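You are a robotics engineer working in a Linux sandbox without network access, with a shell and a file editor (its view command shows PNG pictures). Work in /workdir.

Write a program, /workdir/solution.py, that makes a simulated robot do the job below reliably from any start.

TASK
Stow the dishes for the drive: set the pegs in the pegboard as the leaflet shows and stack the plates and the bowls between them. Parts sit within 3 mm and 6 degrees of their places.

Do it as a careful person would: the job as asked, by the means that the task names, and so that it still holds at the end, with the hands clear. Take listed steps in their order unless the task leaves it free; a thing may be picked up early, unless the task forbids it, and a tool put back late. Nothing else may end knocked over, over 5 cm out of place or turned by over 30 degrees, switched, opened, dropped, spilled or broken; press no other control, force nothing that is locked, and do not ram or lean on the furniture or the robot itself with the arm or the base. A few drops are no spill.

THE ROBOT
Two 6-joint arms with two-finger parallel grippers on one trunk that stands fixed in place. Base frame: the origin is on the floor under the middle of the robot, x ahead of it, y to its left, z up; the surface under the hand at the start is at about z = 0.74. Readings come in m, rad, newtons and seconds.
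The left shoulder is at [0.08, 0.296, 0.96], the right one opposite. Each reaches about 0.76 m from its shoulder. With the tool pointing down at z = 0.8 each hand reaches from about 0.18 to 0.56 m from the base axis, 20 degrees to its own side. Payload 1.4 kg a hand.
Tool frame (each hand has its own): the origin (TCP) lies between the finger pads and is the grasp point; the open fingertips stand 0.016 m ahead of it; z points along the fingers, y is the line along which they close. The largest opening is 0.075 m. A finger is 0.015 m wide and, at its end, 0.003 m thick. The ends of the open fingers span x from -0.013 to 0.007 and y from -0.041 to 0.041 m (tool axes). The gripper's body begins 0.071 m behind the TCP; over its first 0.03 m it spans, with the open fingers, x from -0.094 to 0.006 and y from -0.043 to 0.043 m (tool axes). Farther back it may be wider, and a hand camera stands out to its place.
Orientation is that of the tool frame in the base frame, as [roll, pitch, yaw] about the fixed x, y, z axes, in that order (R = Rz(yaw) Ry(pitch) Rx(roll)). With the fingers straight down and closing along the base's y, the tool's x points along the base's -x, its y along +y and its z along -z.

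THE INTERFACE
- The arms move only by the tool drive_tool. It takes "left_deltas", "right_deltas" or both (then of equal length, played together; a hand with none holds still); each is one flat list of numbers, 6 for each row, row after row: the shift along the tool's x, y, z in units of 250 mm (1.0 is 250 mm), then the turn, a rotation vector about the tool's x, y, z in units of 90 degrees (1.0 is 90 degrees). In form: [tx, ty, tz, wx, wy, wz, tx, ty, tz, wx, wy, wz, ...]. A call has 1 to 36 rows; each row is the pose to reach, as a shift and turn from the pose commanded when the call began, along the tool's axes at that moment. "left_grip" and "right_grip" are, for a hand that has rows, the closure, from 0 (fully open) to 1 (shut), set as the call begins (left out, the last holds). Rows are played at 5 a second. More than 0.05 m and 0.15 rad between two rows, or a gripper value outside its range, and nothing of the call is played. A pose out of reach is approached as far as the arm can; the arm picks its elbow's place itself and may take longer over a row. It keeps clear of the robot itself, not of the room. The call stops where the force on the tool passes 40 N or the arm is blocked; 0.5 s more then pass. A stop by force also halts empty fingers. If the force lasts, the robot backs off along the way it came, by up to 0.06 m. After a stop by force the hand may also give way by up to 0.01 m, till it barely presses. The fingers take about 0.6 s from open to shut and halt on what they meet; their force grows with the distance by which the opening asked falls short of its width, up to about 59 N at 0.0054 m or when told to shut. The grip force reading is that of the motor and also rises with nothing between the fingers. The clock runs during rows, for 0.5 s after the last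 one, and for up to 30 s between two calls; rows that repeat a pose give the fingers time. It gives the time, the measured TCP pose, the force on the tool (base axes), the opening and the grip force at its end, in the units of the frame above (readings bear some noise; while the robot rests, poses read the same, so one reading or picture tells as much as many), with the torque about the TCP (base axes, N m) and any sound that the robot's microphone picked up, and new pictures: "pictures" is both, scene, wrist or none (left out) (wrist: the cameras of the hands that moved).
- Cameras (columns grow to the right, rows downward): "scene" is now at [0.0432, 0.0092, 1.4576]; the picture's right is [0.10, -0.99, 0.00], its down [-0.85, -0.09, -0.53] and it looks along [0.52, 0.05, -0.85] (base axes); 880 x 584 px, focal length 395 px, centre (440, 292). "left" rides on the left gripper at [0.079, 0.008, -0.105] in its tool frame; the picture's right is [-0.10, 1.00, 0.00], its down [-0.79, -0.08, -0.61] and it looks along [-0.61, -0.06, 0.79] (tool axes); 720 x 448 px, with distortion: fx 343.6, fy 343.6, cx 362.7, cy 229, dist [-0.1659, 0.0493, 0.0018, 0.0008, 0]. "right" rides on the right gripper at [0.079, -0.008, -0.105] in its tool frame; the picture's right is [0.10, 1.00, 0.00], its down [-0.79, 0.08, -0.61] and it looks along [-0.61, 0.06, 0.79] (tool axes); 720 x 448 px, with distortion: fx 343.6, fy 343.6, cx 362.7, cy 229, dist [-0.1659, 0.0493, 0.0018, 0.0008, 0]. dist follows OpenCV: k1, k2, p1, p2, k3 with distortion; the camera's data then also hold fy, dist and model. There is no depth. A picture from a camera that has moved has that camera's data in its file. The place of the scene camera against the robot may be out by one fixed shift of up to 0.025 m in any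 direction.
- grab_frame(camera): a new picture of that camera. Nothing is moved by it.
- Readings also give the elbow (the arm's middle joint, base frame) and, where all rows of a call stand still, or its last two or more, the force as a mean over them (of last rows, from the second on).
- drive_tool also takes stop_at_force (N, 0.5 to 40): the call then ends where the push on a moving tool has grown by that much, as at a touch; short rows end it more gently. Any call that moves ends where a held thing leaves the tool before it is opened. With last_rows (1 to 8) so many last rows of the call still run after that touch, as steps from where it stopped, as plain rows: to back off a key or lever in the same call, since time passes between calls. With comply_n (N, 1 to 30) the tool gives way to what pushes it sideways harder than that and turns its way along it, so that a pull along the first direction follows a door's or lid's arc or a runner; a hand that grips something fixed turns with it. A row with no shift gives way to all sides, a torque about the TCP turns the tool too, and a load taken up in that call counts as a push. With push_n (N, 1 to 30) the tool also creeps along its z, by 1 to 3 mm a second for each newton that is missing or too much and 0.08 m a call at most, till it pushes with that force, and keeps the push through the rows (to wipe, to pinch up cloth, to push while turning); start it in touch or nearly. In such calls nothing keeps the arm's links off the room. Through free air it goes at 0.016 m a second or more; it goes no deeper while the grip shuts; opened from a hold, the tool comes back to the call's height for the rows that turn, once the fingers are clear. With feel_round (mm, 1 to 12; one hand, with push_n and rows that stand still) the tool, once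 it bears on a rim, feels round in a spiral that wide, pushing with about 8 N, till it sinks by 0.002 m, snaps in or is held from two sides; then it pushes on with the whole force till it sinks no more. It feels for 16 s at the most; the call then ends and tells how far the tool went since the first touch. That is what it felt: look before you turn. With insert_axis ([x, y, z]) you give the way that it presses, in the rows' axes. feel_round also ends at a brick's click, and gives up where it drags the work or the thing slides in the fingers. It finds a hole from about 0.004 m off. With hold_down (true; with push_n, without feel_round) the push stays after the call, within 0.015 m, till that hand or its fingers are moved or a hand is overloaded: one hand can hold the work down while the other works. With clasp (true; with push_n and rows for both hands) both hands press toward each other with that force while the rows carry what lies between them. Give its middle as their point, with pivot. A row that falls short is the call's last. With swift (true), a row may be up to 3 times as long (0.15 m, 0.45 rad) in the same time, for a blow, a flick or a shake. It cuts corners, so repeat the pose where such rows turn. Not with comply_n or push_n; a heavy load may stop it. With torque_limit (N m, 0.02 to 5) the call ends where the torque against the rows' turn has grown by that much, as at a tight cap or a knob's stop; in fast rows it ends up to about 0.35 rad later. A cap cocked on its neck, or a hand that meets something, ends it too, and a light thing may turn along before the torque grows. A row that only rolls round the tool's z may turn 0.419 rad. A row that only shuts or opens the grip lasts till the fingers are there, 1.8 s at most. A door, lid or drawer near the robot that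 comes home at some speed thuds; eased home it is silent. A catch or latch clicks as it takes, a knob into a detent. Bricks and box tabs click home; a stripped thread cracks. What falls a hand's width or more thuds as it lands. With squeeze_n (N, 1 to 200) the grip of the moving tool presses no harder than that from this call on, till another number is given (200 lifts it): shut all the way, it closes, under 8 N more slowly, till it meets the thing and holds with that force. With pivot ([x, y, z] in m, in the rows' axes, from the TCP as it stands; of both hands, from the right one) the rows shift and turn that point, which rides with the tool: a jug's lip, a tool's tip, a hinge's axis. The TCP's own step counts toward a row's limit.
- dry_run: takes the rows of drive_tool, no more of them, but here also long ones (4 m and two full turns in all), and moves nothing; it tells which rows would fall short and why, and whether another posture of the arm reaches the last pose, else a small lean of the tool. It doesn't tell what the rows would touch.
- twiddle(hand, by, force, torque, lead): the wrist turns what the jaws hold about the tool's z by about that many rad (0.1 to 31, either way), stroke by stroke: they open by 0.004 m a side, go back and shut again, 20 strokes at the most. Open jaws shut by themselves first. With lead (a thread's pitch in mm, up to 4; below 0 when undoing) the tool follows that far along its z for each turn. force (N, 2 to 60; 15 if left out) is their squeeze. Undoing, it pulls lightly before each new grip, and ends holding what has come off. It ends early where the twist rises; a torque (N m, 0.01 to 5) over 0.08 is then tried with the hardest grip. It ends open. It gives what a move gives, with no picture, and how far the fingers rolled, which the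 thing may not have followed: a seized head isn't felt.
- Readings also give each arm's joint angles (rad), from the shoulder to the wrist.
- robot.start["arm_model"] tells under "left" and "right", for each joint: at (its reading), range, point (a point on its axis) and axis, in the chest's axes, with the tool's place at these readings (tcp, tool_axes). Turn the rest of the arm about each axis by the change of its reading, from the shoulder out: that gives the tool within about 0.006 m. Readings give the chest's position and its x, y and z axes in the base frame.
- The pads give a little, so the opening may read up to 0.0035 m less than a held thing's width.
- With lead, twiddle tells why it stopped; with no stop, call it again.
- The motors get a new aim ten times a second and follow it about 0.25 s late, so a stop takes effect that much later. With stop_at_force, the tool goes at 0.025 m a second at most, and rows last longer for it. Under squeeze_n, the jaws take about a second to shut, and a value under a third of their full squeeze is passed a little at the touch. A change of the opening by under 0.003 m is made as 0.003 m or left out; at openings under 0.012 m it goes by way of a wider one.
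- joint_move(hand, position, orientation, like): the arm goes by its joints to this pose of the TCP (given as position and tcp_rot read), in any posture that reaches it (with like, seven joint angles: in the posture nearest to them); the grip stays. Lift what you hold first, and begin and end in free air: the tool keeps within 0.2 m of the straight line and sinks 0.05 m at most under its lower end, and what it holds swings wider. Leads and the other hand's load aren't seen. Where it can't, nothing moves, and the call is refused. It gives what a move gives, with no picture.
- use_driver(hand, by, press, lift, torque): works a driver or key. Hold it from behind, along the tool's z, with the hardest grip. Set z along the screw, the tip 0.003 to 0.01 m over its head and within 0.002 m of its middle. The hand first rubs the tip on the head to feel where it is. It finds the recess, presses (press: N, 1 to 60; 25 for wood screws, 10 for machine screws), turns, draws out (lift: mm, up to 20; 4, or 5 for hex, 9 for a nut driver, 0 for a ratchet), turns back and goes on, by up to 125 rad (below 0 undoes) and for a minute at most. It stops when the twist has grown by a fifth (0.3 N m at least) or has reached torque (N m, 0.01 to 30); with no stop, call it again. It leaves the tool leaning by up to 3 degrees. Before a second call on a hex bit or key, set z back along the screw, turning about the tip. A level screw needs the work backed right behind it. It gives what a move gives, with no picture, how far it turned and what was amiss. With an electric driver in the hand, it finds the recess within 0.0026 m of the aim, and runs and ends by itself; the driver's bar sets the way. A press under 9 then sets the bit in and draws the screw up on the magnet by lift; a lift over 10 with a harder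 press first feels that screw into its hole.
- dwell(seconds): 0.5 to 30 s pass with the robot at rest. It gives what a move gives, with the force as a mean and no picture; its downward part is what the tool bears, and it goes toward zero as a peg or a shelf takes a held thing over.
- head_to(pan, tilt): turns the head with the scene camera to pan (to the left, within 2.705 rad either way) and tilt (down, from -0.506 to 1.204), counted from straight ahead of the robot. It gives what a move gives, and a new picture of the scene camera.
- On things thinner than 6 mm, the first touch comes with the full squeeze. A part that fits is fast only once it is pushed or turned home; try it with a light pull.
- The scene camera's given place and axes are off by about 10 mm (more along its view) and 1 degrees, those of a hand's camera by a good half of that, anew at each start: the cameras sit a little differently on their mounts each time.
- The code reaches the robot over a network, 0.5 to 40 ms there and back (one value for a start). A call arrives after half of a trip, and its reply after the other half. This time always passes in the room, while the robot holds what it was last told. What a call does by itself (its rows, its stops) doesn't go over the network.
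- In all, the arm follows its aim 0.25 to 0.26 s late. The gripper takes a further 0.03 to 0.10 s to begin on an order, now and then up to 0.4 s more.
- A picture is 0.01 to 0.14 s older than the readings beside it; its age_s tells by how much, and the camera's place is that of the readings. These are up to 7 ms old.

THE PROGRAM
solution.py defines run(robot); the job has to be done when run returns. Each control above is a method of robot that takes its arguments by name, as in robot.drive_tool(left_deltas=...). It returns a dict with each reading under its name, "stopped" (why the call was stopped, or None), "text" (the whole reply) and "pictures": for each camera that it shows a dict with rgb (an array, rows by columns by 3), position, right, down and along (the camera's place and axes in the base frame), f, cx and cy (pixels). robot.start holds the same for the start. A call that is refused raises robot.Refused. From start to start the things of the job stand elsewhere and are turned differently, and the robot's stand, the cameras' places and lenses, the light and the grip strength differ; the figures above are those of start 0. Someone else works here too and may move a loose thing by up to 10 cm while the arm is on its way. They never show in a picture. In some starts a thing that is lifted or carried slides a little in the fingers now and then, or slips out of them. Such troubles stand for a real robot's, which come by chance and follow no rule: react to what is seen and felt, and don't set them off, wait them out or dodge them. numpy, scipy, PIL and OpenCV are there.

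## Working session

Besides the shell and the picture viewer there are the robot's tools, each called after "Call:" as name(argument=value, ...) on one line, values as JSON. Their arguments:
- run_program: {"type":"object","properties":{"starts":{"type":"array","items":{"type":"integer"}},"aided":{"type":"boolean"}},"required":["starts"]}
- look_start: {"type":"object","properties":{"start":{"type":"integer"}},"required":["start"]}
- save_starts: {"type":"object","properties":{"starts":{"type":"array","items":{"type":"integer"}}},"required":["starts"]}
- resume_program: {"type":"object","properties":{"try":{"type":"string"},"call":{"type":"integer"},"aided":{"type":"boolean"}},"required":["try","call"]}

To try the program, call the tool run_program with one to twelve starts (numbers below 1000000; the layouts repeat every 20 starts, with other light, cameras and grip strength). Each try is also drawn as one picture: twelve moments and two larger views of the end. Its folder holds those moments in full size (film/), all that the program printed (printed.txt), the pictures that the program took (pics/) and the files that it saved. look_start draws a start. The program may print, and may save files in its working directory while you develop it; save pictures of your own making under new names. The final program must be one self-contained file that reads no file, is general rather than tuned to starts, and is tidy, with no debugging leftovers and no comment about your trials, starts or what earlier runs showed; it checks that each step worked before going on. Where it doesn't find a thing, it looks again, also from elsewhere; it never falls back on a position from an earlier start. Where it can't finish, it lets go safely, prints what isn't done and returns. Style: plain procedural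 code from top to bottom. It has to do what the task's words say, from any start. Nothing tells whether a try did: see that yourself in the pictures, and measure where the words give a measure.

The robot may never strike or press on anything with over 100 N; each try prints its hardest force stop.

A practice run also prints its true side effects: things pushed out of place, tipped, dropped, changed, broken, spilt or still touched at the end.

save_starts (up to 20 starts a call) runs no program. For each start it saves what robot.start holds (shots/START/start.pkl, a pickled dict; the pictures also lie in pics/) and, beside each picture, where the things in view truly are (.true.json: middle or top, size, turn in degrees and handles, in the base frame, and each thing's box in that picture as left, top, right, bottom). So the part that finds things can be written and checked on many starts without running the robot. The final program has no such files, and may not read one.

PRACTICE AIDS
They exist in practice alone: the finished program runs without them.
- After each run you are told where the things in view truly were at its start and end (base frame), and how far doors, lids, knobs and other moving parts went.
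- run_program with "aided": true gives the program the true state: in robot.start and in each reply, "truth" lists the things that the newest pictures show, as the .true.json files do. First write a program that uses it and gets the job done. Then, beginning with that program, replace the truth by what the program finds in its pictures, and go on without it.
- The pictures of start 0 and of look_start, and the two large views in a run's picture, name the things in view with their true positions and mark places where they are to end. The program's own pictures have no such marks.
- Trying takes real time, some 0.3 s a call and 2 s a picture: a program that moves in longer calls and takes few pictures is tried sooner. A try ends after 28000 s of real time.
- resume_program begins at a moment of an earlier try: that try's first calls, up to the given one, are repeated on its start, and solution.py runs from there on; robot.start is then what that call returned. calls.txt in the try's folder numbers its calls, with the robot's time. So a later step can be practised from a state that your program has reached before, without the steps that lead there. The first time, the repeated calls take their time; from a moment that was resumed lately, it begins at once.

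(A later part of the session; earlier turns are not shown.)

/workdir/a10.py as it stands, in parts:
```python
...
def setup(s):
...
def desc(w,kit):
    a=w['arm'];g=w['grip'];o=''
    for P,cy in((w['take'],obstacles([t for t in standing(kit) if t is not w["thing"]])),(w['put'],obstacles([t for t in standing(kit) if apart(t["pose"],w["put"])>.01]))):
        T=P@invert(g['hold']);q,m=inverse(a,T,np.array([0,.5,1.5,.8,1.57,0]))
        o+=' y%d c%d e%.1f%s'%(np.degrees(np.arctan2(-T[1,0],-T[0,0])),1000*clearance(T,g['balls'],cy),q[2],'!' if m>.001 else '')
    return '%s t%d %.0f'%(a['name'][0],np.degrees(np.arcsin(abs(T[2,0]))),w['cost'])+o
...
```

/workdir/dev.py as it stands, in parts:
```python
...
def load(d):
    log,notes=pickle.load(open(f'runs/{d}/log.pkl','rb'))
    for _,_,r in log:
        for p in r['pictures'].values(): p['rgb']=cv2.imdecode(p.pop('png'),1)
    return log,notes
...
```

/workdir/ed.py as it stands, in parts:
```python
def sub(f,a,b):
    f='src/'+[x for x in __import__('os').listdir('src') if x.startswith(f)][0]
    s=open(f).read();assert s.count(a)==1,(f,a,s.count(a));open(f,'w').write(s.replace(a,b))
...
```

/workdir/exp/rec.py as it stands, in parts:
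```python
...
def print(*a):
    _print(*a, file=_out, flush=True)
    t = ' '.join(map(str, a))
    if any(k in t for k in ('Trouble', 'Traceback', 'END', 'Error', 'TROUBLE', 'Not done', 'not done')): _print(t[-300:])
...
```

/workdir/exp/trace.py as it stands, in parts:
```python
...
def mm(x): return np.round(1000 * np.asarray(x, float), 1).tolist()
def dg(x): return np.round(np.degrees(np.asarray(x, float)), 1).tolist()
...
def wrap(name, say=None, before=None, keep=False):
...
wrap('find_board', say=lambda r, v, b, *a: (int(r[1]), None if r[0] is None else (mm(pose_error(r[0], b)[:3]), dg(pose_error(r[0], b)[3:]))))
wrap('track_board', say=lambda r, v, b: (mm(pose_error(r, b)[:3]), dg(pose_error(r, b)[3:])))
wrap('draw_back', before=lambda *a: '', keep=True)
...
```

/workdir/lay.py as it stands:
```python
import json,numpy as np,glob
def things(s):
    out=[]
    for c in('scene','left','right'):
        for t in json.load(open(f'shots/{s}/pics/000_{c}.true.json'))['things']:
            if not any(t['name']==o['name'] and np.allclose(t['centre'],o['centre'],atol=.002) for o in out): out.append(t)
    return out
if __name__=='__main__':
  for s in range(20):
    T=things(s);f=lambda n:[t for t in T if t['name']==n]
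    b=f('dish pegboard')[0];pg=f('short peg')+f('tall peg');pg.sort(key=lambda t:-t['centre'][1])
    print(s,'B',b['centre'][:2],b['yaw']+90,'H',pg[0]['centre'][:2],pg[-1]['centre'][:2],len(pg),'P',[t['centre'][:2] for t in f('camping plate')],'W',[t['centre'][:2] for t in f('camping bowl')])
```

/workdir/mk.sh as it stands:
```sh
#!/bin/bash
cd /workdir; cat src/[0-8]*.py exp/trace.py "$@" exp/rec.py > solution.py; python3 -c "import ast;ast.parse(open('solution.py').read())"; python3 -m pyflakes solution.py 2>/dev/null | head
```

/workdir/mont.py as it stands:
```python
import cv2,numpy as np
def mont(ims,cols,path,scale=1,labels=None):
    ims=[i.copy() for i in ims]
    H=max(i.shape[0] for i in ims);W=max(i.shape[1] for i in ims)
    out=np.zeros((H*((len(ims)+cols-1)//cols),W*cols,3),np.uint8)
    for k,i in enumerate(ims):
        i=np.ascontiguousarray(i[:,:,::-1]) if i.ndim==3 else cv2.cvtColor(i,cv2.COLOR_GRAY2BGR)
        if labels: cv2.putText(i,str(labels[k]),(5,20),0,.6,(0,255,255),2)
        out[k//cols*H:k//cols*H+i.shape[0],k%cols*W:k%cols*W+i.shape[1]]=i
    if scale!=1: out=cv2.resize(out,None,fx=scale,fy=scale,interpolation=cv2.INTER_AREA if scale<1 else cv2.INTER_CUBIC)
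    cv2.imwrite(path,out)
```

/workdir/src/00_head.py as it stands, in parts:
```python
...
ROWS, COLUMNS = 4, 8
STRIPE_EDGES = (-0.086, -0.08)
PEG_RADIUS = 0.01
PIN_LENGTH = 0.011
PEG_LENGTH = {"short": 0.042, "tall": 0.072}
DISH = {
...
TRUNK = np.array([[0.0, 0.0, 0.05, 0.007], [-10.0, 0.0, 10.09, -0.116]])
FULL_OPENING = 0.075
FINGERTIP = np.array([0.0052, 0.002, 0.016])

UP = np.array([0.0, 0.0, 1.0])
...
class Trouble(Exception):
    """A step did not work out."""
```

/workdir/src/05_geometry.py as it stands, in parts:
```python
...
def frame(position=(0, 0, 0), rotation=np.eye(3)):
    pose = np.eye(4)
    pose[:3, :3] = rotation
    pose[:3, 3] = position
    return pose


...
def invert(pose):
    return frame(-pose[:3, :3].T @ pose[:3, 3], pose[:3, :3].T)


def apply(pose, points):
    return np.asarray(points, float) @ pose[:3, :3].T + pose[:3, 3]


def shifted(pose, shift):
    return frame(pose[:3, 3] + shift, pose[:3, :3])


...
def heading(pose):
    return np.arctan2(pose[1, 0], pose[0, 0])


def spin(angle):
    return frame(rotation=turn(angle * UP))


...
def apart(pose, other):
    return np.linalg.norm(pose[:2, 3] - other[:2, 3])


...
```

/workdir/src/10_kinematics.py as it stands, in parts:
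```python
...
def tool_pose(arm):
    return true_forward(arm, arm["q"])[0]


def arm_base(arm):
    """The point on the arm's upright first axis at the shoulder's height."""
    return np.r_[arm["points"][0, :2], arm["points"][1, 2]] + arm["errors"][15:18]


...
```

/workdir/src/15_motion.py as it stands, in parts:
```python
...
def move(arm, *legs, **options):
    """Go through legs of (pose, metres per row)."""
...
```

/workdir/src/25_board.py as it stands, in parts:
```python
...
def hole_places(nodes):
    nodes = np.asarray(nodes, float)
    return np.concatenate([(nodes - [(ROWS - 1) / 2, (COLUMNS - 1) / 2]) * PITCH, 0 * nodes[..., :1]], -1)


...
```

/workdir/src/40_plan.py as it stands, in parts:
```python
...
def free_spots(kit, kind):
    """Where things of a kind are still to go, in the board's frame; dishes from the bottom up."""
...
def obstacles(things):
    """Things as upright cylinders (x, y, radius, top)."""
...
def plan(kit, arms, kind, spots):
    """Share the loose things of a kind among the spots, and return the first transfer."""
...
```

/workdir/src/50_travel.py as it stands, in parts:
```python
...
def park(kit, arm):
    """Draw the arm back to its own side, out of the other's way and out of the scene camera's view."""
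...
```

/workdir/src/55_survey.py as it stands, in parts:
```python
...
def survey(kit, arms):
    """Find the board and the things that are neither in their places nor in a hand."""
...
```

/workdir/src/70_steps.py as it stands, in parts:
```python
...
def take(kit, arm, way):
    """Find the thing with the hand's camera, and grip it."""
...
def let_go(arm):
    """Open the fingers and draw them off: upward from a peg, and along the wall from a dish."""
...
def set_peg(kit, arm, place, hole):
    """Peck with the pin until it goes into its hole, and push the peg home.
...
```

```bash
cd /workdir && cat src/70_steps.py src/80_run.py
```

```text
# ---------------------------------------------------------------- taking and placing

def pinched(hold):
    """A peg's pose in the hand, made to lie midway between the pads and along them."""
    return shifted(upright(hold, unit(hold[:3, 2] * [1, 0, 1])), [0, -hold[1, 3], 0])


def gripping(arm, kind):
    """Whether the shut fingers stand as far apart as the thing is thick."""
    return abs(arm["opening"] - 0.0185) < 0.003 if kind in PEG_LENGTH else 0.0005 < arm["opening"] < 0.006


def held_pose(arm, view):
    """Measure anew how the held thing sits in the hand, and return its pose. It may have slid between the pads."""
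    held, tool = arm["held"], tool_pose(arm)
    if not gripping(arm, held["kind"]):
        raise Trouble(f"the {NAME[held['kind']]} slipped from the fingers")
    if held["kind"] in PEG_LENGTH:
        spread, reaches, enough = np.array([0.003, 0.0005, 0.003, 0.008, 0.03, 1e-4]), (6, 3, 2, 2), 0.25
    else:
        spread, reaches, enough = np.array([0.004, 0.004, 0.004, 0.05, 0.05, 1e-4]), (14, 7, 4, 2, 2), 0.42

    def fit(slide):
        start = tool @ nudge(slide) @ held["taken"]
        pose, agreement = fit_body(view, held["kind"], start, start, spread, reaches)
        return agreement - 0.06 * any(slide) - 0.25 * lean(invert(tool @ held["taken"]) @ pose), agreement, slide, pose

    best = max(map(fit, {(0,) * 6, held["slide"]}))
    if best[1] < enough:
        slides = {(x, 0, z, 0, pivot, 0) for x in (-0.005, 0, 0.005) for z in (-0.005, 0, 0.005, 0.01) for pivot in 0.12 * np.arange(-3, 4)}
        best = max(map(fit, slides))
    _, agreement, held["slide"], pose = best
    if agreement < 0.25:
        raise Trouble(f"the {NAME[held['kind']]} is not seen in the hand")
    held["hold"] = invert(tool) @ pose
    return pose


def board_from(kit, arm, view):
    """The board's pose as this arm reckons places in its present posture."""
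    seen, count = find_board(view, arm["board"])
    if count >= 8 and apart(seen, kit["board"]) > 0.015:
        raise Trouble("the board is not where it was")
    arm["board"] = seen if count >= 8 else track_board(view, arm["board"], kit["placed"])
    return arm["board"]


def grasp(arm, grip, place, higher=0.0):
    """Come down on a thing that stands at a place, and shut the fingers on it."""
    kind, goal = grip["kind"], place @ invert(grip["hold"]) @ frame(-higher * UP)
    move(arm, (shifted(goal, (0.035 if kind in PEG_LENGTH else 0.025) * UP), 0.006), (goal, 0.007))
    settle(arm, np.zeros(3), goal[:3, 3], 0.0012)
    set_fingers(arm, 0.0)
    if not gripping(arm, kind):
        raise Trouble(f"the {NAME[kind]} was missed")
    hold = invert(tool_pose(arm)) @ place
    hold = pinched(hold) if kind in PEG_LENGTH else hold
    arm["held"] = {**grip, "grip": grip, "hold": hold, "taken": hold, "slide": (0,) * 6, "origin": place, "higher": higher}


def take(kit, arm, way):
    """Find the thing with the hand's camera, and grip it."""
    grip, kind, place = way["grip"], way["grip"]["kind"], way["take"]
    reach, rise = (0.016, 0.045) if kind in PEG_LENGTH else (0.04, 0.035)
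    for _ in range(3):
        travel(kit, arm, shifted(place @ invert(grip["hold"]), rise * UP), grip["opening"])
        found = find_upright(hand_view(arm), kind, place[:3, 3], (reach, reach))
        if not found:
            raise Trouble(f"the {NAME[kind]} is not where it was")
        shift = found[0][:3, 3] - place[:3, 3]
        place = shifted(place, shift)
        if np.linalg.norm(shift) < 0.012:
            break
    grasp(arm, grip, place)
    kit["loose"] = [thing for thing in kit["loose"] if thing is not way["thing"]]
    move(arm, (shifted(tool_pose(arm), 0.02 * UP), 0.005), rest=0)


def over(arm, place, height, plumb=False):
    """The tool's pose from which a turn of the shoulder alone brings the held thing down to its place.

    With plumb the thing is straight above its place, and the wrist has to help.
    """
    hold = arm["held"]["hold"]
    q = inverse(arm, place @ invert(hold), arm["q"])[0]
    jacobian = point_jacobian(arm, hold[:3, 3], q)[1]
    if plumb:
        q[CREEPING] += np.linalg.solve(jacobian[:, CREEPING], height * UP)
    else:
        q[1] += height / jacobian[2, 1]
    return true_forward(arm, q)[0]


def sight(kit, arm, seat):
    """Take a picture, and return the poses of the held thing and of a seat that is given in the board's frame."""
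    view = hand_view(arm)
    return held_pose(arm, view), board_from(kit, arm, view) @ seat


def line_up(kit, arm, seat, point, within, heights, clear=0.0):
    """Aim by sight, till a turn of the shoulder would lower a point of the held thing to where it is in a seat.

    The point ends within the range of heights above that target, and wide corrections are made clear above it.
    Returns the point in the tool frame and its target.
    """
    for _ in range(8):
        thing, goal = sight(kit, arm, seat)
        tip, target = apply(arm["held"]["hold"], point), apply(goal, point)
        place, jacobian = point_jacobian(arm, tip)
        gap, arc = place - target, jacobian[:, 1] / jacobian[2, 1]
        miss = np.linalg.norm(gap - arc * gap[2])
        if lean(invert(goal) @ thing) > 0.06 or miss > 0.007:
            if clear and gap[2] < clear / 2:
                lower(arm, tip, target[2] + clear)
            move(arm, (over(arm, frame(goal[:3, 3], upright(thing, goal[:3, 2])[:3, :3]), clear), 0.004), rest=3)
        elif not heights[0] < gap[2] < heights[1]:
            settle(arm, tip, target + arc * np.mean(heights), 0.001)
        elif miss < within:
            break
        settle(arm, tip, target, 0.0005, hold_height=True)
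    if miss > within + 0.003:
        raise Trouble(f"the {NAME[arm['held']['kind']]} could not be lined up")
    return tip, target


def let_go(arm):
    """Open the fingers and draw them off: upward from a peg, and along the wall from a dish."""
    held = arm["held"]
    set_fingers(arm, held["opening"])
    pose = tool_pose(arm)
    pose = shifted(pose, 0.02 * (UP if held["kind"] in PEG_LENGTH else -pose[:3, 2]))
    move(arm, (pose, 0.005), (shifted(pose, 0.015 * UP), 0.01), rest=3)


def check_place(kit, arm, kind, spot):
    """Look at a thing just released. Returns its pose, and its distance or lean from its spot in parts of the tolerance."""
    loose = 0.001 if kind in PEG_LENGTH else 0.004
    for rise in (0, 0.02, 0.03):
        if rise:
            move(arm, (shifted(tool_pose(arm), rise * UP), 0.01), rest=3)
        view = hand_view(arm)
        seat = board_from(kit, arm, view) @ frame(spot)
        pose, agreement = fit_body(view, kind, seat, seat, np.array([loose, loose, 0.004, 0.07, 0.07, 1e-4]))
        high, ray = pose[2, 3] - seat[2, 3], seat[:3, 3] - view["pose"][:3, 3]
        if kind in DISH and abs(high) < 0.002:
            # A dish that is down has a known height, which tells its distance better than its size does.
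            pose = shifted(pose, -ray * high / ray[2])
        fault = max(np.linalg.norm(pose[:3, 3] - seat[:3, 3]) / TOLERANCE[0], lean(invert(seat) @ pose) / TOLERANCE[1])
        if agreement > 0.4 and (rise or fault < 0.7):
            return pose, fault
    raise Trouble(f"the {NAME[kind]} is not seen in its place")


def set_peg(kit, arm, place, hole):
    """Peck with the pin until it goes into its hole, and push the peg home.

    The picture is least sure along its line of sight, so a pin that lands on the board is tried again along that line.
    """
    end, error = -PIN_LENGTH * UP, 0.0
    travel(kit, arm, over(arm, shifted(place, -end), 0.016))
    ray = (invert(kit["board"]) @ tool_pose(arm) @ arm["mount"])[:3, 3] - hole
    along = unit(ray * [1, 1, 0])
    for farther, aside in 0.0013 * np.array([(0, 0), (0, 0), (1, 0), (-1, 0), (0, 1), (0, -1), (2, 0), (-2, 0), (3, 0), (-3, 0)]):
        aim = hole + (error + farther) * along + aside * np.cross(UP, along)
        pin, mouth = line_up(kit, arm, frame(aim - end), end, 0.0008, (0.002, 0.014), 0.016)
        if lower(arm, pin, mouth[2] - 0.008, tries=3, touching=True) < mouth[2] - 0.0035:
            settle(arm, pin, mouth + end - 0.003 * UP, 0.001, tries=1, touching=True)
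        thing, seat = sight(kit, arm, frame(hole))
        if 0.002 < thing[2, 3] - seat[2, 3] < 0.008:
            press(arm, pin, -4 * UP)
            thing, seat = sight(kit, arm, frame(hole))
        if thing[2, 3] - seat[2, 3] < 0.003 and apart(thing, seat) < 0.004:
            return
        if abs(thing[2, 3] - seat[2, 3] - PIN_LENGTH) < 0.003:
            error = (thing[2, 3] - seat[2, 3] - PIN_LENGTH) * (ray @ along) / ray[2]
        lower(arm, pin, seat[2, 3] + 0.008)
    raise Trouble(f"the {NAME[arm['held']['kind']]} did not go into its hole")


def drop_height(kind, spot):
    """A dish that goes into another is held just so much higher that the outer finger can open over the lower rim."""
    return 0.005 if kind in DISH and spot[2] > DISH[kind]["height"] + 0.005 else 0.0


def stack_dish(kit, arm, place, spot):
    """Centre the dish between its pegs and lower it in stages."""
    kind = arm["held"]["kind"]
    first, last = max(PEG_LENGTH[DISH[kind]["pegs"]] + 0.02 - spot[2], 0.03), drop_height(kind, spot) - arm["held"]["higher"]
    travel(kit, arm, over(arm, place, first, plumb=True))
    held_pose(arm, hand_view(arm))
    move(arm, (over(arm, place, first, plumb=True), 0.004), rest=3)
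    for height, within, slack in ((first, 0.003, 0.006), ((first + last) / 2, 0.002, 0.004)):
        seat = invert(kit["board"]) @ over(arm, place, height, plumb=True) @ arm["held"]["hold"]
        line_up(kit, arm, frame(spot + height * UP, seat[:3, :3]), np.zeros(3), within, (-slack, slack))
    tip, target = line_up(kit, arm, frame(spot + last * UP), -DISH[kind]["height"] * UP, 0.0008, (-0.001, 0.004))
    if not last:
        lower(arm, tip, target[2] - 0.002, tries=2, touching=True)


def transfer(kit, arms, kind):
    """Bring one thing of a kind to its place. If it does not sit well there, lift it and put it again."""
    spots = free_spots(kit, kind) if kind in PEG_LENGTH else free_spots(kit, kind)[:1]
    holders = [arm for arm in arms if arm["held"]]
    way = plan_put(kit, holders[0], spots) if holders else plan(kit, arms, kind, spots)
    arm, place, spot = way["arm"], way["put"], way["spot"]
    park(kit, arms[arm is arms[0]])
    if not holders:
        take(kit, arm, way)
    arm["board"], grip = kit["board"], arm["held"]["grip"]
    for good_enough in (0.7, 0.8, np.inf):
        (set_peg if kind in PEG_LENGTH else stack_dish)(kit, arm, place, np.array(spot))
        let_go(arm)
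        pose, kit["faults"][spot] = check_place(kit, arm, kind, spot)
        kit["placed"][spot] = kind
        if kit["faults"][spot] < good_enough:
            return
        grasp(arm, grip, frame(pose[:3, 3], upright(place, pose[:3, 2])[:3, :3]), drop_height(kind, spot))
        del kit["placed"][spot]
        move(arm, (shifted(tool_pose(arm), 0.02 * UP), 0.005), rest=0)


# ---------------------------------------------------------------- the job

def prepare(kit, arms):
    """Find the board and calibrate both arms against it."""
    first_look(kit)
    board = kit["board"]
    for arm in arms:
        calibrate(kit, arm)
        park(kit, arm)
    survey(kit, arms)
    if apart(board, kit["board"]) > 0.006:
        raise Trouble("the board moved while the arms were calibrated")
    kit["ready"] = True


def draw_back(kit, arms):
    """Park both arms, keeping hold of what is still in the fingers."""
    for arm in arms:
        if arm["held"] and not gripping(arm, arm["held"]["kind"]):
            arm["held"] = None
        if not arm["held"] and arm["opening"] < 0.025:
            set_fingers(arm, 0.034)
        park(kit, arm)


def put_back(kit, arm):
    """Set the held thing down where it was taken from."""
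    origin = arm["held"]["origin"]
    travel(kit, arm, over(arm, origin, 0.025))
    lower(arm, arm["held"]["hold"][:3, 3], origin[2, 3] - 0.002, touching=True)
    let_go(arm)


def work(kit, arms):
    draw_back(kit, arms)
    if kit["ready"]:
        survey(kit, arms)
    else:
        prepare(kit, arms)
    for kind in COLOUR:
        while free_spots(kit, kind):
            transfer(kit, arms, kind)


def run(robot):
    arms = [make_arm(robot, "left"), make_arm(robot, "right")]
    kit = {"robot": robot, "scene_fix": np.eye(4), "gains": np.ones(3), "ready": False, "loose": [], "placed": {}, "faults": {}}
    for _ in range(10):
        try:
            work(kit, arms)
            break
        except (Trouble, robot.Refused) as trouble:
            print("Trouble:", trouble)
            for arm in arms:
                arm["failed"] += [] if arm["parked"] else [tool_pose(arm)]
    for arm in arms:
        for step in (put_back, park):
            try:
                if arm["held"] or step is park:
                    step(kit, arm)
            except (Trouble, robot.Refused) as trouble:
                print("Trouble:", trouble)
    for kind in COLOUR:
        if free_spots(kit, kind):
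            print(f"Not done: {len(free_spots(kit, kind))} x {NAME[kind]} not placed")
    for spot, kind in kit["placed"].items():
        if kit["faults"][spot] > 1:
            print(f"Not done: a {NAME[kind]} does not sit well")
```

```bash
cd /workdir && cat a12.py && cat a10.py && python3 lay.py && ls shots/10 shots/10/pics && cat dev.py
```

```text
from a10 import *
kit,arms=setup(10);B=kit['board']
def node(kit,k,s):
    return min(g['cost']+ways_to_put(kit,a,g,[s])[0][0] for a in arms for g in grips(k))
print('takes',[(t['kind'][0],round(min(g['cost']+best_hold(a,kit,g,t['pose'],obstacles(o for o in kit['loose'] if o is not t))[0] for a in arms for g in grips(t['kind'])),1)) for t in kit['loose']])
loose=kit['loose']
for dx,dy,da in((0,0,0),(-.045,0,0),(-.041,-.018,-15),(-.045,0,-15),(-.045,0,-8),(-.035,-.03,-20),(-.041,.018,0),(-.07,0,-15),(-.03,-.035,0)):
    kit['board']=frame(B[:3,3]+[dx,dy,0],B[:3,:3]@turn(np.radians(da)*UP));kit['placed']={};kit['loose']=[];o=[]
    for k in COLOUR:
        S=free_spots(kit,k);o.append([round(float(node(kit,k,s)),1) for s in S])
        for s in S: kit['placed'][s]=k
    print(dx,dy,da,o)
from dev import *
exec(source())
import lay,time,sys
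class R:pass
def setup(s):
    rb=R();rb.start=pickle.load(open(f'shots/{s}/start.pkl','rb'));arms=[make_arm(rb,n) for n in('left','right')];T=lay.things(s)
    b=[t for t in T if t['name']=='dish pegboard'][0];B=frame([*b['centre'][:2],.754],turn(np.radians(b['yaw']+90)*UP))
    kit={'board':B,'placed':{},'loose':[]}
    for k in COLOUR:
        z=HOLDER_Z if k in PEG_LENGTH else TABLE_Z+DISH[k]['height']
        kit['loose']+=[{'kind':k,'pose':frame([*t['centre'][:2],z])} for t in T if k in t['name']]
    P=np.array([t['pose'][:2,3] for t in kit['loose']]);kit['bounds']=(B[0,3]+.18,P[:,1].max()+.1,P[:,1].min()-.06)
    return kit,arms
def desc(w,kit):
    a=w['arm'];g=w['grip'];o=''
    for P,cy in((w['take'],obstacles([t for t in standing(kit) if t is not w["thing"]])),(w['put'],obstacles([t for t in standing(kit) if apart(t["pose"],w["put"])>.01]))):
        T=P@invert(g['hold']);q,m=inverse(a,T,np.array([0,.5,1.5,.8,1.57,0]))
        o+=' y%d c%d e%.1f%s'%(np.degrees(np.arctan2(-T[1,0],-T[0,0])),1000*clearance(T,g['balls'],cy),q[2],'!' if m>.001 else '')
    return '%s t%d %.0f'%(a['name'][0],np.degrees(np.arcsin(abs(T[2,0]))),w['cost'])+o
if __name__=='__main__':
  for s in map(int,sys.argv[1:]):
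    kit,arms=setup(s);t0=time.time();print('start',s)
    for k in COLOUR:
        out=[]
        try:
          for n in range(4 if k in PEG_LENGTH else DISH[k]['count']):
            w=plan(kit,arms,k,free_spots(kit,k)[:9 if k in PEG_LENGTH else 1]);out.append(desc(w,kit))
            kit['loose']=[t for t in kit['loose'] if t is not w['thing']]
            kit['placed'][w['spot']]=k
        except Trouble as e: out.append(str(e))
        print('  ',' | '.join(out))
    print(time.time()-t0)
0 B [0.53, 0.131] 1.0 H [0.362, 0.232] [0.373, -0.047] 8 P [[0.411, 0.399], [0.584, 0.402]] W [[0.385, -0.168], [0.542, -0.254], [0.589, -0.129]]
1 B [0.552, -0.03] -1.0 H [0.386, 0.086] [0.349, -0.192] 8 P [[0.404, 0.231], [0.596, 0.268]] W [[0.376, -0.312], [0.578, -0.414], [0.519, -0.28]]
2 B [0.501, 0.124] -3.0 H [0.359, 0.263] [0.353, -0.017] 8 P [[0.347, 0.437], [0.547, 0.438]] W [[0.342, -0.127], [0.418, -0.272], [0.487, -0.114]]
3 B [0.547, -0.046] 2.0 H [0.386, 0.088] [0.364, -0.191] 8 P [[0.399, 0.246], [0.677, 0.231]] W [[0.379, -0.308], [0.517, -0.42], [0.576, -0.286]]
4 B [0.578, 0.104] -1.0 H [0.387, 0.233] [0.377, -0.047] 8 P [[0.423, 0.377], [0.615, 0.408]] W [[0.383, -0.145], [0.519, -0.262], [0.56, -0.136]]
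5 B [0.624, 0.168] -7.0 H [0.47, 0.295] [0.427, 0.018] 8 P [[0.479, 0.48], [0.684, 0.474]] W [[0.442, -0.077], [0.583, -0.226], [0.598, -0.08]]
6 B [0.582, 0.03] -4.0 H [0.42, 0.175] [0.421, -0.105] 8 P [[0.433, 0.342], [0.63, 0.306]] W [[0.384, -0.275], [0.595, -0.354], [0.555, -0.226]]
7 B [0.521, 0.137] -1.0 H [0.35, 0.256] [0.37, -0.023] 8 P [[0.379, 0.413], [0.63, 0.4]] W [[0.331, -0.157], [0.505, -0.283], [0.495, -0.133]]
8 B [0.59, -0.025] -2.0 H [0.377, 0.127] [0.389, -0.152] 8 P [[0.389, 0.247], [0.59, 0.313]] W [[0.382, -0.305], [0.529, -0.41], [0.577, -0.276]]
9 B [0.518, -0.025] -1.0 H [0.327, 0.125] [0.35, -0.154] 8 P [[0.351, 0.278], [0.552, 0.272]] W [[0.404, -0.267], [0.44, -0.422], [0.543, -0.267]]
10 B [0.676, 0.056] 6.0 H [0.495, 0.224] [0.452, -0.053] 8 P [[0.521, 0.377], [0.727, 0.383]] W [[0.471, -0.194], [0.649, -0.322], [0.692, -0.193]]
11 B [0.532, 0.033] 4.0 H [0.361, 0.139] [0.338, -0.14] 8 P [[0.379, 0.326], [0.584, 0.306]] W [[0.326, -0.26], [0.48, -0.385], [0.581, -0.229]]
12 B [0.588, -0.045] 5.0 H [0.345, 0.087] [0.343, -0.193] 8 P [[0.407, 0.259], [0.623, 0.262]] W [[0.404, -0.285], [0.385, -0.43], [0.598, -0.306]]
13 B [0.468, 0.076] -1.0 H [0.333, 0.192] [0.333, -0.088] 8 P [[0.318, 0.371], [0.506, 0.366]] W [[0.338, -0.183], [0.39, -0.332], [0.556, -0.209]]
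14 B [0.568, 0.118] -1.0 H [0.358, 0.25] [0.392, -0.028] 8 P [[0.422, 0.456], [0.6, 0.395]] W [[0.393, -0.126], [0.46, -0.272], [0.648, -0.14]]
15 B [0.475, 0.01] 2.0 H [0.33, 0.139] [0.314, -0.14] 8 P [[0.371, 0.332], [0.597, 0.276]] W [[0.42, -0.251], [0.369, -0.387], [0.545, -0.235]]
16 B [0.534, -0.043] 4.0 H [0.386, 0.083] [0.373, -0.196] 8 P [[0.402, 0.269], [0.599, 0.227]] W [[0.41, -0.289], [0.504, -0.429], [0.602, -0.286]]
17 B [0.52, 0.117] -9.0 H [0.31, 0.235] [0.352, -0.042] 8 P [[0.349, 0.415], [0.551, 0.433]] W [[0.378, -0.139], [0.548, -0.282], [0.572, -0.134]]
18 B [0.456, 0.174] 10.0 H [0.246, 0.32] [0.265, 0.04] 8 P [[0.318, 0.495], [0.503, 0.493]] W [[0.291, -0.075], [0.326, -0.228], [0.497, -0.088]]
19 B [0.621, 0.085] -5.0 H [0.402, 0.233] [0.451, -0.043] 8 P [[0.457, 0.358], [0.643, 0.361]] W [[0.503, -0.189], [0.557, -0.34], [0.663, -0.193]]
shots/10:
pics
start.pkl

shots/10/pics:
000_left.json
000_left.png
000_left.true.json
000_right.json
000_right.png
000_right.true.json
000_scene.json
000_scene.png
000_scene.true.json
import pickle,cv2,numpy as np,glob
from mont import mont
np.set_printoptions(precision=4,suppress=True,linewidth=200)
def load(d):
    log,notes=pickle.load(open(f'runs/{d}/log.pkl','rb'))
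    for _,_,r in log:
        for p in r['pictures'].values(): p['rgb']=cv2.imdecode(p.pop('png'),1)
    return log,notes
def source(): return ''.join(open(f).read() for f in sorted(glob.glob('src/[0-8]*.py')))
def setup(run):
    g={};exec(source(),g);log,notes=load(run);return g,log,notes
def view_of(g,log,notes,i):
    """hand view for grab_frame at log index i, with its arm and kit"""
    n=[n for n in notes if n[1]=='hand_view' and n[0]==i-1][-1][2];arm=n['args'][0]
    if arm['held']: arm['held']['slide']=tuple(arm['held'].get('slide',(0,)*6))
    v=g['make_view'](log[i][2]['pictures'][arm['name']],g['tool_pose'](arm)@g['nudge'](arm['errors'][6:12])@arm['mount'],arm['gains'],g['tool_pose'](arm) if arm['held'] else None)
    return v,arm,n['kit']
PAL=np.array([[255,0,255],[40,40,40],[255,255,255],[100,160,100],[220,190,100],[110,50,0],[255,120,0],[0,160,160]],np.uint8)
def u8(v): return np.ascontiguousarray(np.clip(v['rgb'],0,255).astype(np.uint8))
```

Call:
look_start(start=10)

```text
time_s: 0.0
left_position: [0.3012, 0.5452, 0.9544]
left_tcp_rot: [3.129, 0.004, -3.126]
left_force: [0.0, 0.3, -0.3]
left_ft_torque: [0.0, -0.01, 0.03]
left_gripper_width: 0.0749
left_gripper_force: 0.0
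left_joint angles: [-0.709, 0.396, 0.0, 1.449, 1.285, 1.578, -0.693]
left_elbow: [0.152, 0.3789, 1.204]
right_position: [0.2758, -0.4396, 0.976]
right_tcp_rot: [3.14, -0.012, 3.129]
right_force: [0.5, -0.5, 0.8]
right_ft_torque: [-0.01, 0.01, 0.0]
right_gripper_width: 0.0749
right_gripper_force: 0.0
right_joint angles: [-0.494, 0.098, 0.0, 1.742, 1.314, 1.574, -0.48]
right_elbow: [0.1, -0.3219, 1.223]
chest position: [0.0002, 0.0001, 0.96]
chest axes: [[1.0, 0.0004, 0.0], [-0.0004, 1.0, 0.0], [0.0, 0.0, 1.0]]
head pan, tilt: [0.079, 0.984]
pictures: runs/022_start10/pics/000_scene.png, runs/022_start10/pics/000_right.png, runs/022_start10/pics/000_left.png
```

View /workdir/runs/022_start10/pics/000_scene.png

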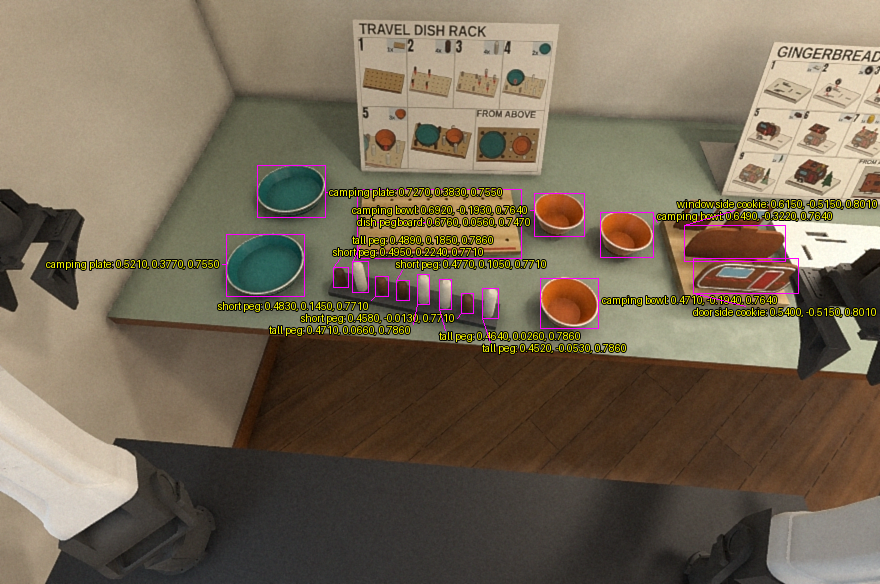

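```bash
cd /workdir && python3 -c "
import json
for t in json.load(open('shots/10/pics/000_scene.true.json')): print(t)
" | cut -c1-330; python3 - <<'E'
import pickle,numpy as np
s=pickle.load(open('/workdir/shots/10/start.pkl','rb'))
for k,v in s['arm_model']['right'].items(): print(k,v)
E
```

```text
time_s
things
at [-0.49375, 0.09809, 0.0, 1.74097, 1.31406, 1.57376, -0.48066]
range [[-2.58309, 3.01942], [-1.53589, 2.05949], [0.0, 0.0], [0.03491, 3.05433], [-1.53589, 1.53589], [0.03491, 3.10669], [-2.05949, 2.05949]]
point [[0.06, -0.3, -0.0409], [0.0776, -0.3095, 0.0], [0.0776, -0.3095, 0.0], [0.1004, -0.3217, 0.2627], [0.3224, -0.4412, 0.2557], [0.3564, -0.4595, 0.1812], [0.3212, -0.4407, 0.1464]]
axis [[0.0, 0.0, 1.0], [0.474, 0.8805, 0.0], [0.0, 0.0, 0.0], [0.474, 0.8805, 0.0], [0.474, 0.8805, 0.0], [-0.8805, 0.4739, 0.0114], [-0.0115, 0.0027, -0.9999]]
slides [False, False, False, False, False, False, False]
tcp [0.2757, -0.4398, 0.0159]
tool_axes [[-0.9999, 0.013, 0.0115], [0.0131, 0.9999, 0.0026], [-0.0115, 0.0027, -0.9999]]
```

```bash
cd /workdir && python3 -c "
import json
for t in json.load(open('shots/10/pics/000_scene.true.json'))['things']: print(t)
" | cut -c1-330; cat exp/rec.py; cat ed.py; cat ev.py; cat res.py; cat tr.sh; cat lay.py
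```

```text
{'name': 'dish pegboard', 'centre': [0.676, 0.056, 0.747], 'size': [0.33, 0.18, 0.014], 'yaw': -84.0, 'tilt': 0, 'foot_top_z': [0.74, 0.754], 'box': [357, 189, 521, 258]}
{'name': 'short peg', 'centre': [0.495, 0.224, 0.771], 'size': [0.02, 0.02, 0.053], 'yaw': -99.0, 'tilt': 0, 'foot_top_z': [0.745, 0.798], 'box': [333, 267, 348, 287]}
{'name': 'short peg', 'centre': [0.483, 0.145, 0.771], 'size': [0.02, 0.02, 0.053], 'yaw': -99.0, 'tilt': 0, 'foot_top_z': [0.745, 0.798], 'box': [375, 276, 388, 296]}
{'name': 'short peg', 'centre': [0.477, 0.105, 0.771], 'size': [0.02, 0.02, 0.053], 'yaw': -99.0, 'tilt': 0, 'foot_top_z': [0.745, 0.798], 'box': [396, 280, 409, 300]}
{'name': 'short peg', 'centre': [0.458, -0.013, 0.771], 'size': [0.02, 0.02, 0.053], 'yaw': -99.0, 'tilt': 0, 'foot_top_z': [0.745, 0.798], 'box': [461, 293, 473, 313]}
{'name': 'tall peg', 'centre': [0.489, 0.185, 0.786], 'size': [0.02, 0.02, 0.083], 'yaw': -99.0, 'tilt': 0, 'foot_top_z': [0.745, 0.828], 'box': [352, 261, 368, 292]}
{'name': 'tall peg', 'centre': [0.471, 0.066, 0.786], 'size': [0.02, 0.02, 0.083], 'yaw': -99.0, 'tilt': 0, 'foot_top_z': [0.745, 0.828], 'box': [417, 274, 429, 304]}
{'name': 'tall peg', 'centre': [0.464, 0.026, 0.786], 'size': [0.02, 0.02, 0.083], 'yaw': -99.0, 'tilt': 0, 'foot_top_z': [0.745, 0.828], 'box': [439, 279, 451, 309]}
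{'name': 'tall peg', 'centre': [0.452, -0.053, 0.786], 'size': [0.02, 0.02, 0.083], 'yaw': -99.0, 'tilt': 0, 'foot_top_z': [0.745, 0.828], 'box': [482, 288, 498, 318]}
{'name': 'camping plate', 'centre': [0.521, 0.377, 0.755], 'size': [0.145, 0.145, 0.03], 'yaw': -80.0, 'tilt': 0, 'foot_top_z': [0.74, 0.77], 'box': [226, 234, 304, 296]}
{'name': 'camping plate', 'centre': [0.727, 0.383, 0.755], 'size': [0.145, 0.145, 0.03], 'yaw': -95.0, 'tilt': 0, 'foot_top_z': [0.74, 0.77], 'box': [257, 165, 325, 217]}
{'name': 'camping bowl', 'centre': [0.471, -0.194, 0.764], 'size': [0.102, 0.102, 0.048], 'yaw': -81.0, 'tilt': 0, 'foot_top_z': [0.74, 0.788], 'box': [540, 278, 598, 328]}
{'name': 'camping bowl', 'centre': [0.649, -0.322, 0.764], 'size': [0.102, 0.102, 0.048], 'yaw': -93.0, 'tilt': 0, 'foot_top_z': [0.74, 0.788], 'box': [600, 212, 653, 257]}
{'name': 'camping bowl', 'centre': [0.692, -0.193, 0.764], 'size': [0.102, 0.102, 0.048], 'yaw': -86.0, 'tilt': 0, 'foot_top_z': [0.74, 0.788], 'box': [534, 193, 584, 236]}
{'name': 'door side cookie', 'centre': [0.54, -0.515, 0.801], 'size': [0.164, 0.007, 0.103], 'yaw': -90.0, 'tilt': 0, 'foot_top_z': [0.75, 0.853], 'box': [693, 258, 798, 293]}
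{'name': 'window side cookie', 'centre': [0.615, -0.515, 0.801], 'size': [0.164, 0.007, 0.103], 'yaw': 90.0, 'tilt': 0, 'foot_top_z': [0.75, 0.853], 'box': [684, 225, 785, 261]}


# ---- development harness
import pickle, traceback, time as _time
np.set_printoptions(precision=4, suppress=True, linewidth=200)
NOTES = []
_out = open('trace.txt', 'w'); _print = print
def print(*a):
    _print(*a, file=_out, flush=True)
    t = ' '.join(map(str, a))
    if any(k in t for k in ('Trouble', 'Traceback', 'END', 'Error', 'TROUBLE', 'Not done', 'not done')): _print(t[-300:])
class Rec:
    def __init__(s, robot):
        s.r = robot; s.start = robot.start; s.Refused = robot.Refused; s.log = []; s.keep('start', {}, robot.start); s.n = 0; s.clock = 0; s.t0 = _time.time()
    def keep(s, name, kw, r):
        r = dict(r); r['pictures'] = {c: {k: v for k, v in p.items() if k != 'rgb'} | {'png': cv2.imencode('.png', np.asarray(p['rgb']), [cv2.IMWRITE_PNG_COMPRESSION, 1])[1]} for c, p in r.get('pictures', {}).items()}
        s.log.append((name, kw, r))
    def __getattr__(s, name):
        def f(**kw):
            t = _time.time(); r = getattr(s.r, name)(**kw); r['real'] = _time.time() - t; s.keep(name, kw, r); s.n += 1; s.last = r; s.clock = r.get('time_s', s.clock)
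            if r.get('stopped') or 'sound' in r.get('text', '') or 'heard' in r.get('text', ''): print(s.n, '!!', r.get('stopped'), [l for l in r['text'].split(chr(10)) if 'sound' in l or 'heard' in l])
            return r
        return f
def note(tag, **kw):
    NOTES.append((len(REC.log) - 1, tag, pickle.loads(pickle.dumps(kw))))
def bare(arm): return {k: v for k, v in arm.items() if k != 'robot'}
def truth(r, name): return [t for t in r['truth'] if t['name'] == name]
def run(robot):
    global REC
    REC = Rec(robot)
    try:
        main(REC)
    except Exception:
        print(traceback.format_exc()[-400:])
    finally:
        print('END t=%.0f real=%.0f' % (REC.clock, _time.time() - REC.t0)); pickle.dump((REC.log, NOTES), open('log.pkl', 'wb'))
def sub(f,a,b):
    f='src/'+[x for x in __import__('os').listdir('src') if x.startswith(f)][0]
    s=open(f).read();assert s.count(a)==1,(f,a,s.count(a));open(f,'w').write(s.replace(a,b))
def fn(f,name,new):
    """replace a whole top-level function"""
    import re
    f='src/'+[x for x in __import__('os').listdir('src') if x.startswith(f)][0]
    s=open(f).read();m=re.search(r'^def %s\(.*?(?=^\S|\Z)'%name,s,re.S|re.M);assert m,(f,name)
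    m=re.compile(r'^def %s\([^\n]*\n(?:(?: [^\n]*)?\n)*'%name,re.M).search(s)
    open(f,'w').write(s[:m.start()]+(new.strip('\n')+'\n\n\n' if new else '')+s[m.end():])
import sys,pickle,glob,numpy as np
from dev import source
exec(source())
for d in sorted(sum((glob.glob('runs/'+a+'*') for a in sys.argv[1:]),[]),key=lambda d:(d[:9],len(d),d)):
    try: log,notes=pickle.load(open(d+'/log.pkl','rb'))
    except Exception as e: print(d,e);continue
    T=[r['truth'] for n,kw,r in log if 'truth' in r and 'scene' in r['pictures']]
    if not T: print(d,'no truth');continue
    T=T[-1];T=T['things'] if isinstance(T,dict) else T
    f=lambda n:np.array([t['centre'] for t in T if n in t['name']])
    b=[t for t in T if 'pegboard' in t['name']][0];B=frame([*b['centre'][:2],.754],turn(np.radians(b['yaw']+90)*UP))
    N=hole_places(PEG_NODES['short']+PEG_NODES['tall']);P=f(' peg')[:,:];P=np.array([t['centre'] for t in T if t['name'] in('short peg','tall peg')])
    for _ in range(2):
        L=apply(invert(B),P);k=np.linalg.norm(L[:,None,:2]-N[None,:,:2],axis=2).argmin(1)
        x=least_squares(lambda x:np.r_[(apply(B@nudge([x[0],x[1],0,0,0,x[2]]),N[k])-P)[:,:2].ravel()/.0005,x[:2]/.0004,x[2]/.006],np.zeros(3),loss='soft_l1').x;B=B@nudge([x[0],x[1],0,0,0,x[2]])
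    e=np.linalg.norm((apply(invert(B),P)-N[k])[:,:2],axis=1)*1000
    o='%s pegs %d max %.1f z %s'%(d[5:],len(P),e.max(),sorted(set(np.round(P[:,2]*1000).astype(int).tolist())))
    for kind in DISH:
        D=apply(invert(B),f(kind));D=D[D[:,2].argsort()];E=(D-hole_places(STACK_NODE[kind]))*1000
        o+=' | '+' '.join('%.1f@%d'%(np.hypot(*x[:2]),round(x[2])) for x in E)+' (%.1f,%.1f)'%tuple(E[:,:2].mean(0))
    print(o)
# usage: res.py RUN N  -> writes exp/resume.py to go on from the N-th 'transfer' note of that run
import sys,base64
from dev import *
log,notes=pickle.load(open(f'runs/{sys.argv[1]}/log.pkl','rb'));d=[n for n in notes if n[1]=='transfer'][int(sys.argv[2])]
open('exp/resume.py','w').write('''
STATE = __import__("pickle").loads(__import__("base64").b64decode(%r))
def main(robot):
    kit, arms = STATE['kit'], STATE['arms']; kit['robot'] = robot
    for arm in arms: arm['robot'] = robot; read_arm(arm, robot.start) if arm['name'] + '_position' in robot.start else None
    KIT.update(kit=kit, arms=arms)
    work(kit, arms)
'''%base64.b64encode(pickle.dumps(d[2])))
print('call',d[0],log[d[0]][0])
#!/bin/bash
# tr.sh RUN from to
awk -v a=${2:-0} -v b=${3:-99999} '$1+0>=a && $1+0<=b' runs/$1/trace.txt | grep -v "find_board" | awk -v k="$5" '!($2=="CHECK" && k=="n")' | sed 's/, /,/g; s/  */ /g' | cut -c1-${4:-140}
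import json,numpy as np,glob
def things(s):
    out=[]
    for c in('scene','left','right'):
        for t in json.load(open(f'shots/{s}/pics/000_{c}.true.json'))['things']:
            if not any(t['name']==o['name'] and np.allclose(t['centre'],o['centre'],atol=.002) for o in out): out.append(t)
    return out
if __name__=='__main__':
  for s in range(20):
    T=things(s);f=lambda n:[t for t in T if t['name']==n]
    b=f('dish pegboard')[0];pg=f('short peg')+f('tall peg');pg.sort(key=lambda t:-t['centre'][1])
    print(s,'B',b['centre'][:2],b['yaw']+90,'H',pg[0]['centre'][:2],pg[-1]['centre'][:2],len(pg),'P',[t['centre'][:2] for t in f('camping plate')],'W',[t['centre'][:2] for t in f('camping bowl')])
```

```bash
cd /workdir && cp -r src old/src_v5 && sed -i "s/wrap('track_board', say=lambda r, v, b:/wrap('track_board', say=lambda r, v, b, *a:/" exp/trace.py && cat > src/75_pull.py <<'E'
# ---------------------------------------------------------------- pulling the board nearer

def reach_needed(kit, arms, board):
    """How far the nearer arm has to reach for the farthest of the pegs that are still to be set."""
    places = [board @ frame(spot) for kind in PEG_LENGTH for spot in free_spots(kit, kind)]
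    return max((min(apart(place, frame(arm_base(arm))) for arm in arms) for place in places), default=0.0)


def dragged(board, hole, shift):
    """Where the board ends up when it is dragged by a hole, behind which it swings round."""
    for _ in range(8):
        angle = np.cross(board[:3, :3] @ hole, shift / 8)[2] / (DRAG_RADIUS ** 2 + hole @ hole)
        board = shifted(board @ frame(hole) @ spin(angle) @ frame(-hole), shift / 8)
    return board


def plan_pull(kit, arms):
    """The hole of the front row and the pull on it that bring the board within reach and keep it clear of all else."""
    loose, options = obstacles(kit["loose"]), []
    for hole in hole_places([(0, column) for column in range(COLUMNS)]):
        for shift in np.mgrid[-0.1:0:0.005, -0.06:0.061:0.01, :1].reshape(3, -1).T:
            board = dragged(kit["board"], hole, shift)
            beside = np.abs(apply(invert(board), loose[:, :3])[:, :2]) - BOARD_HALF
            gap = np.min(np.linalg.norm(np.maximum(beside, 0), axis=1) - np.maximum(loose[:, 2], 0.025))
            if gap > 0.01 and tuple(hole) not in kit["placed"]:
                options.append((max(reach_needed(kit, arms, board), EASY_REACH) + 0.2 * np.linalg.norm(shift), hole, shift))
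    if not options:
        raise Trouble("the board is out of reach and cannot be pulled nearer")
    return min(options, key=lambda option: option[0])[1:]


def drag(kit, arm, shift):
    move(arm, (shifted(tool_pose(arm), shift - 0.004 * UP), 0.004))


def pull_board(kit, arms, kind):
    """Set a peg in a front hole as a handle, and draw the board nearer by it."""
    hole, shift = plan_pull(kit, arms)
    way = plan(kit, arms, kind, [tuple(hole)])
    arm = way["arm"]
    take(kit, arm, way)
    arm["board"] = kit["board"]
    set_peg(kit, arm, way["put"], hole)
    drag(kit, arm, shift)
    let_go(arm)
    park(kit, arm)
    survey(kit, arms)


E
cat > tmp/x.py <<'E'
from ed import *
sub('00','''STRIPE_EDGES = (-0.086, -0.08)
''','''STRIPE_EDGES = (-0.086, -0.08)
BOARD_HALF = np.array([0.09, 0.165])
DRAG_RADIUS = 0.15
''')
sub('00','''FULL_OPENING = 0.075
''','''EASY_REACH, UTMOST_REACH = 0.655, 0.685
FULL_OPENING = 0.075
''')
sub('80','''        while free_spots(kit, kind):
''','''        while free_spots(kit, kind):
            if reach_needed(kit, arms, kit["board"]) > UTMOST_REACH:
                pull_board(kit, arms, kind)
''')
E
PYTHONPATH=. python3 tmp/x.py; cat > tmp/y.py <<'E'
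from a10 import *
import time
for s in range(20):
    kit,arms=setup(s);print(s,round(reach_needed(kit,arms,kit['board']),3),end='; ')
kit,arms=setup(10)
for DRAG_RADIUS in (.1,.15,.19):
    t=time.time();h,sh=plan_pull(kit,arms);b=dragged(kit['board'],h,sh);print(h,sh,b[:2,3]-kit['board'][:2,3],np.degrees(heading(b)),reach_needed(kit,arms,b),time.time()-t)
    print(desc(plan(kit,arms,'short',[tuple(h)]),kit))
E
PYTHONPATH=. python3 tmp/y.py
```

```text
Traceback (most recent call last):
  File "/workdir/tmp/y.py", line 1, in <module>
    from a10 import *
  File "/workdir/a10.py", line 1, in <module>
    from dev import *
  File "/workdir/dev.py", line 1, in <module>
    import pickle,cv2,numpy as np,glob
ModuleNotFoundError: No module named 'cv2'
```

```bash
cd /workdir && PYTHONPATH=.:$PYTHONPATH python3 tmp/y.py
```

```text
0 0.578; 1 0.623; 2 0.552; 3 0.612; 4 0.632; 5 0.648; 6 0.636; 7 0.566; 8 0.659; 9 0.596; 10 0.744; 11 0.604; 12 0.65; 13 0.547; 14 0.617; 15 0.545; 16 0.602; 17 0.569; 18 0.511; 19 0.676; [-0.06 -0.1   0.  ] [-0.1   0.01  0.  ] [-0.0719 -0.0084] -10.560219394109316 0.6537235958903843 0.6958673000335693
r t45 3 y44 c3 e1.3 y24 c14 e1.2
[-0.06 -0.1   0.  ] [-0.1   0.01  0.  ] [-0.0719 -0.0084] -10.560219394109316 0.6537235958903843 0.7054975032806396
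r t45 3 y44 c3 e1.3 y24 c14 e1.2
[-0.06 -0.1   0.  ] [-0.1   0.01  0.  ] [-0.0719 -0.0084] -10.560219394109316 0.6537235958903843 0.7004845142364502
r t45 3 y44 c3 e1.3 y24 c14 e1.2
```

```bash
cd /workdir && cat >> exp/trace.py <<'E'
wrap('plan_pull', say=lambda r, kit, arms: (mm(r[0]), mm(r[1]), mm(dragged(kit['board'], *r)[:2, 3]), dg(heading(dragged(kit['board'], *r)))))
wrap('drag', before=lambda kit, arm, s: mm(tool_pose(arm)[:3, 3]), say=lambda r, kit, arm, s: mm(tool_pose(arm)[:3, 3]), keep=True)
E
cat > exp/stop.py <<'E'

def transfer(kit, arms, kind):
    raise SystemError('stop')
def pull_board(kit, arms, kind, _f=pull_board):
    _f(kit, arms, kind); print('END board', mm(kit['board'][:2, 3]), dg(heading(kit['board'])))
    raise SystemError('stop')
E
./mk.sh exp/stop.py
```

```text
(no output)
```

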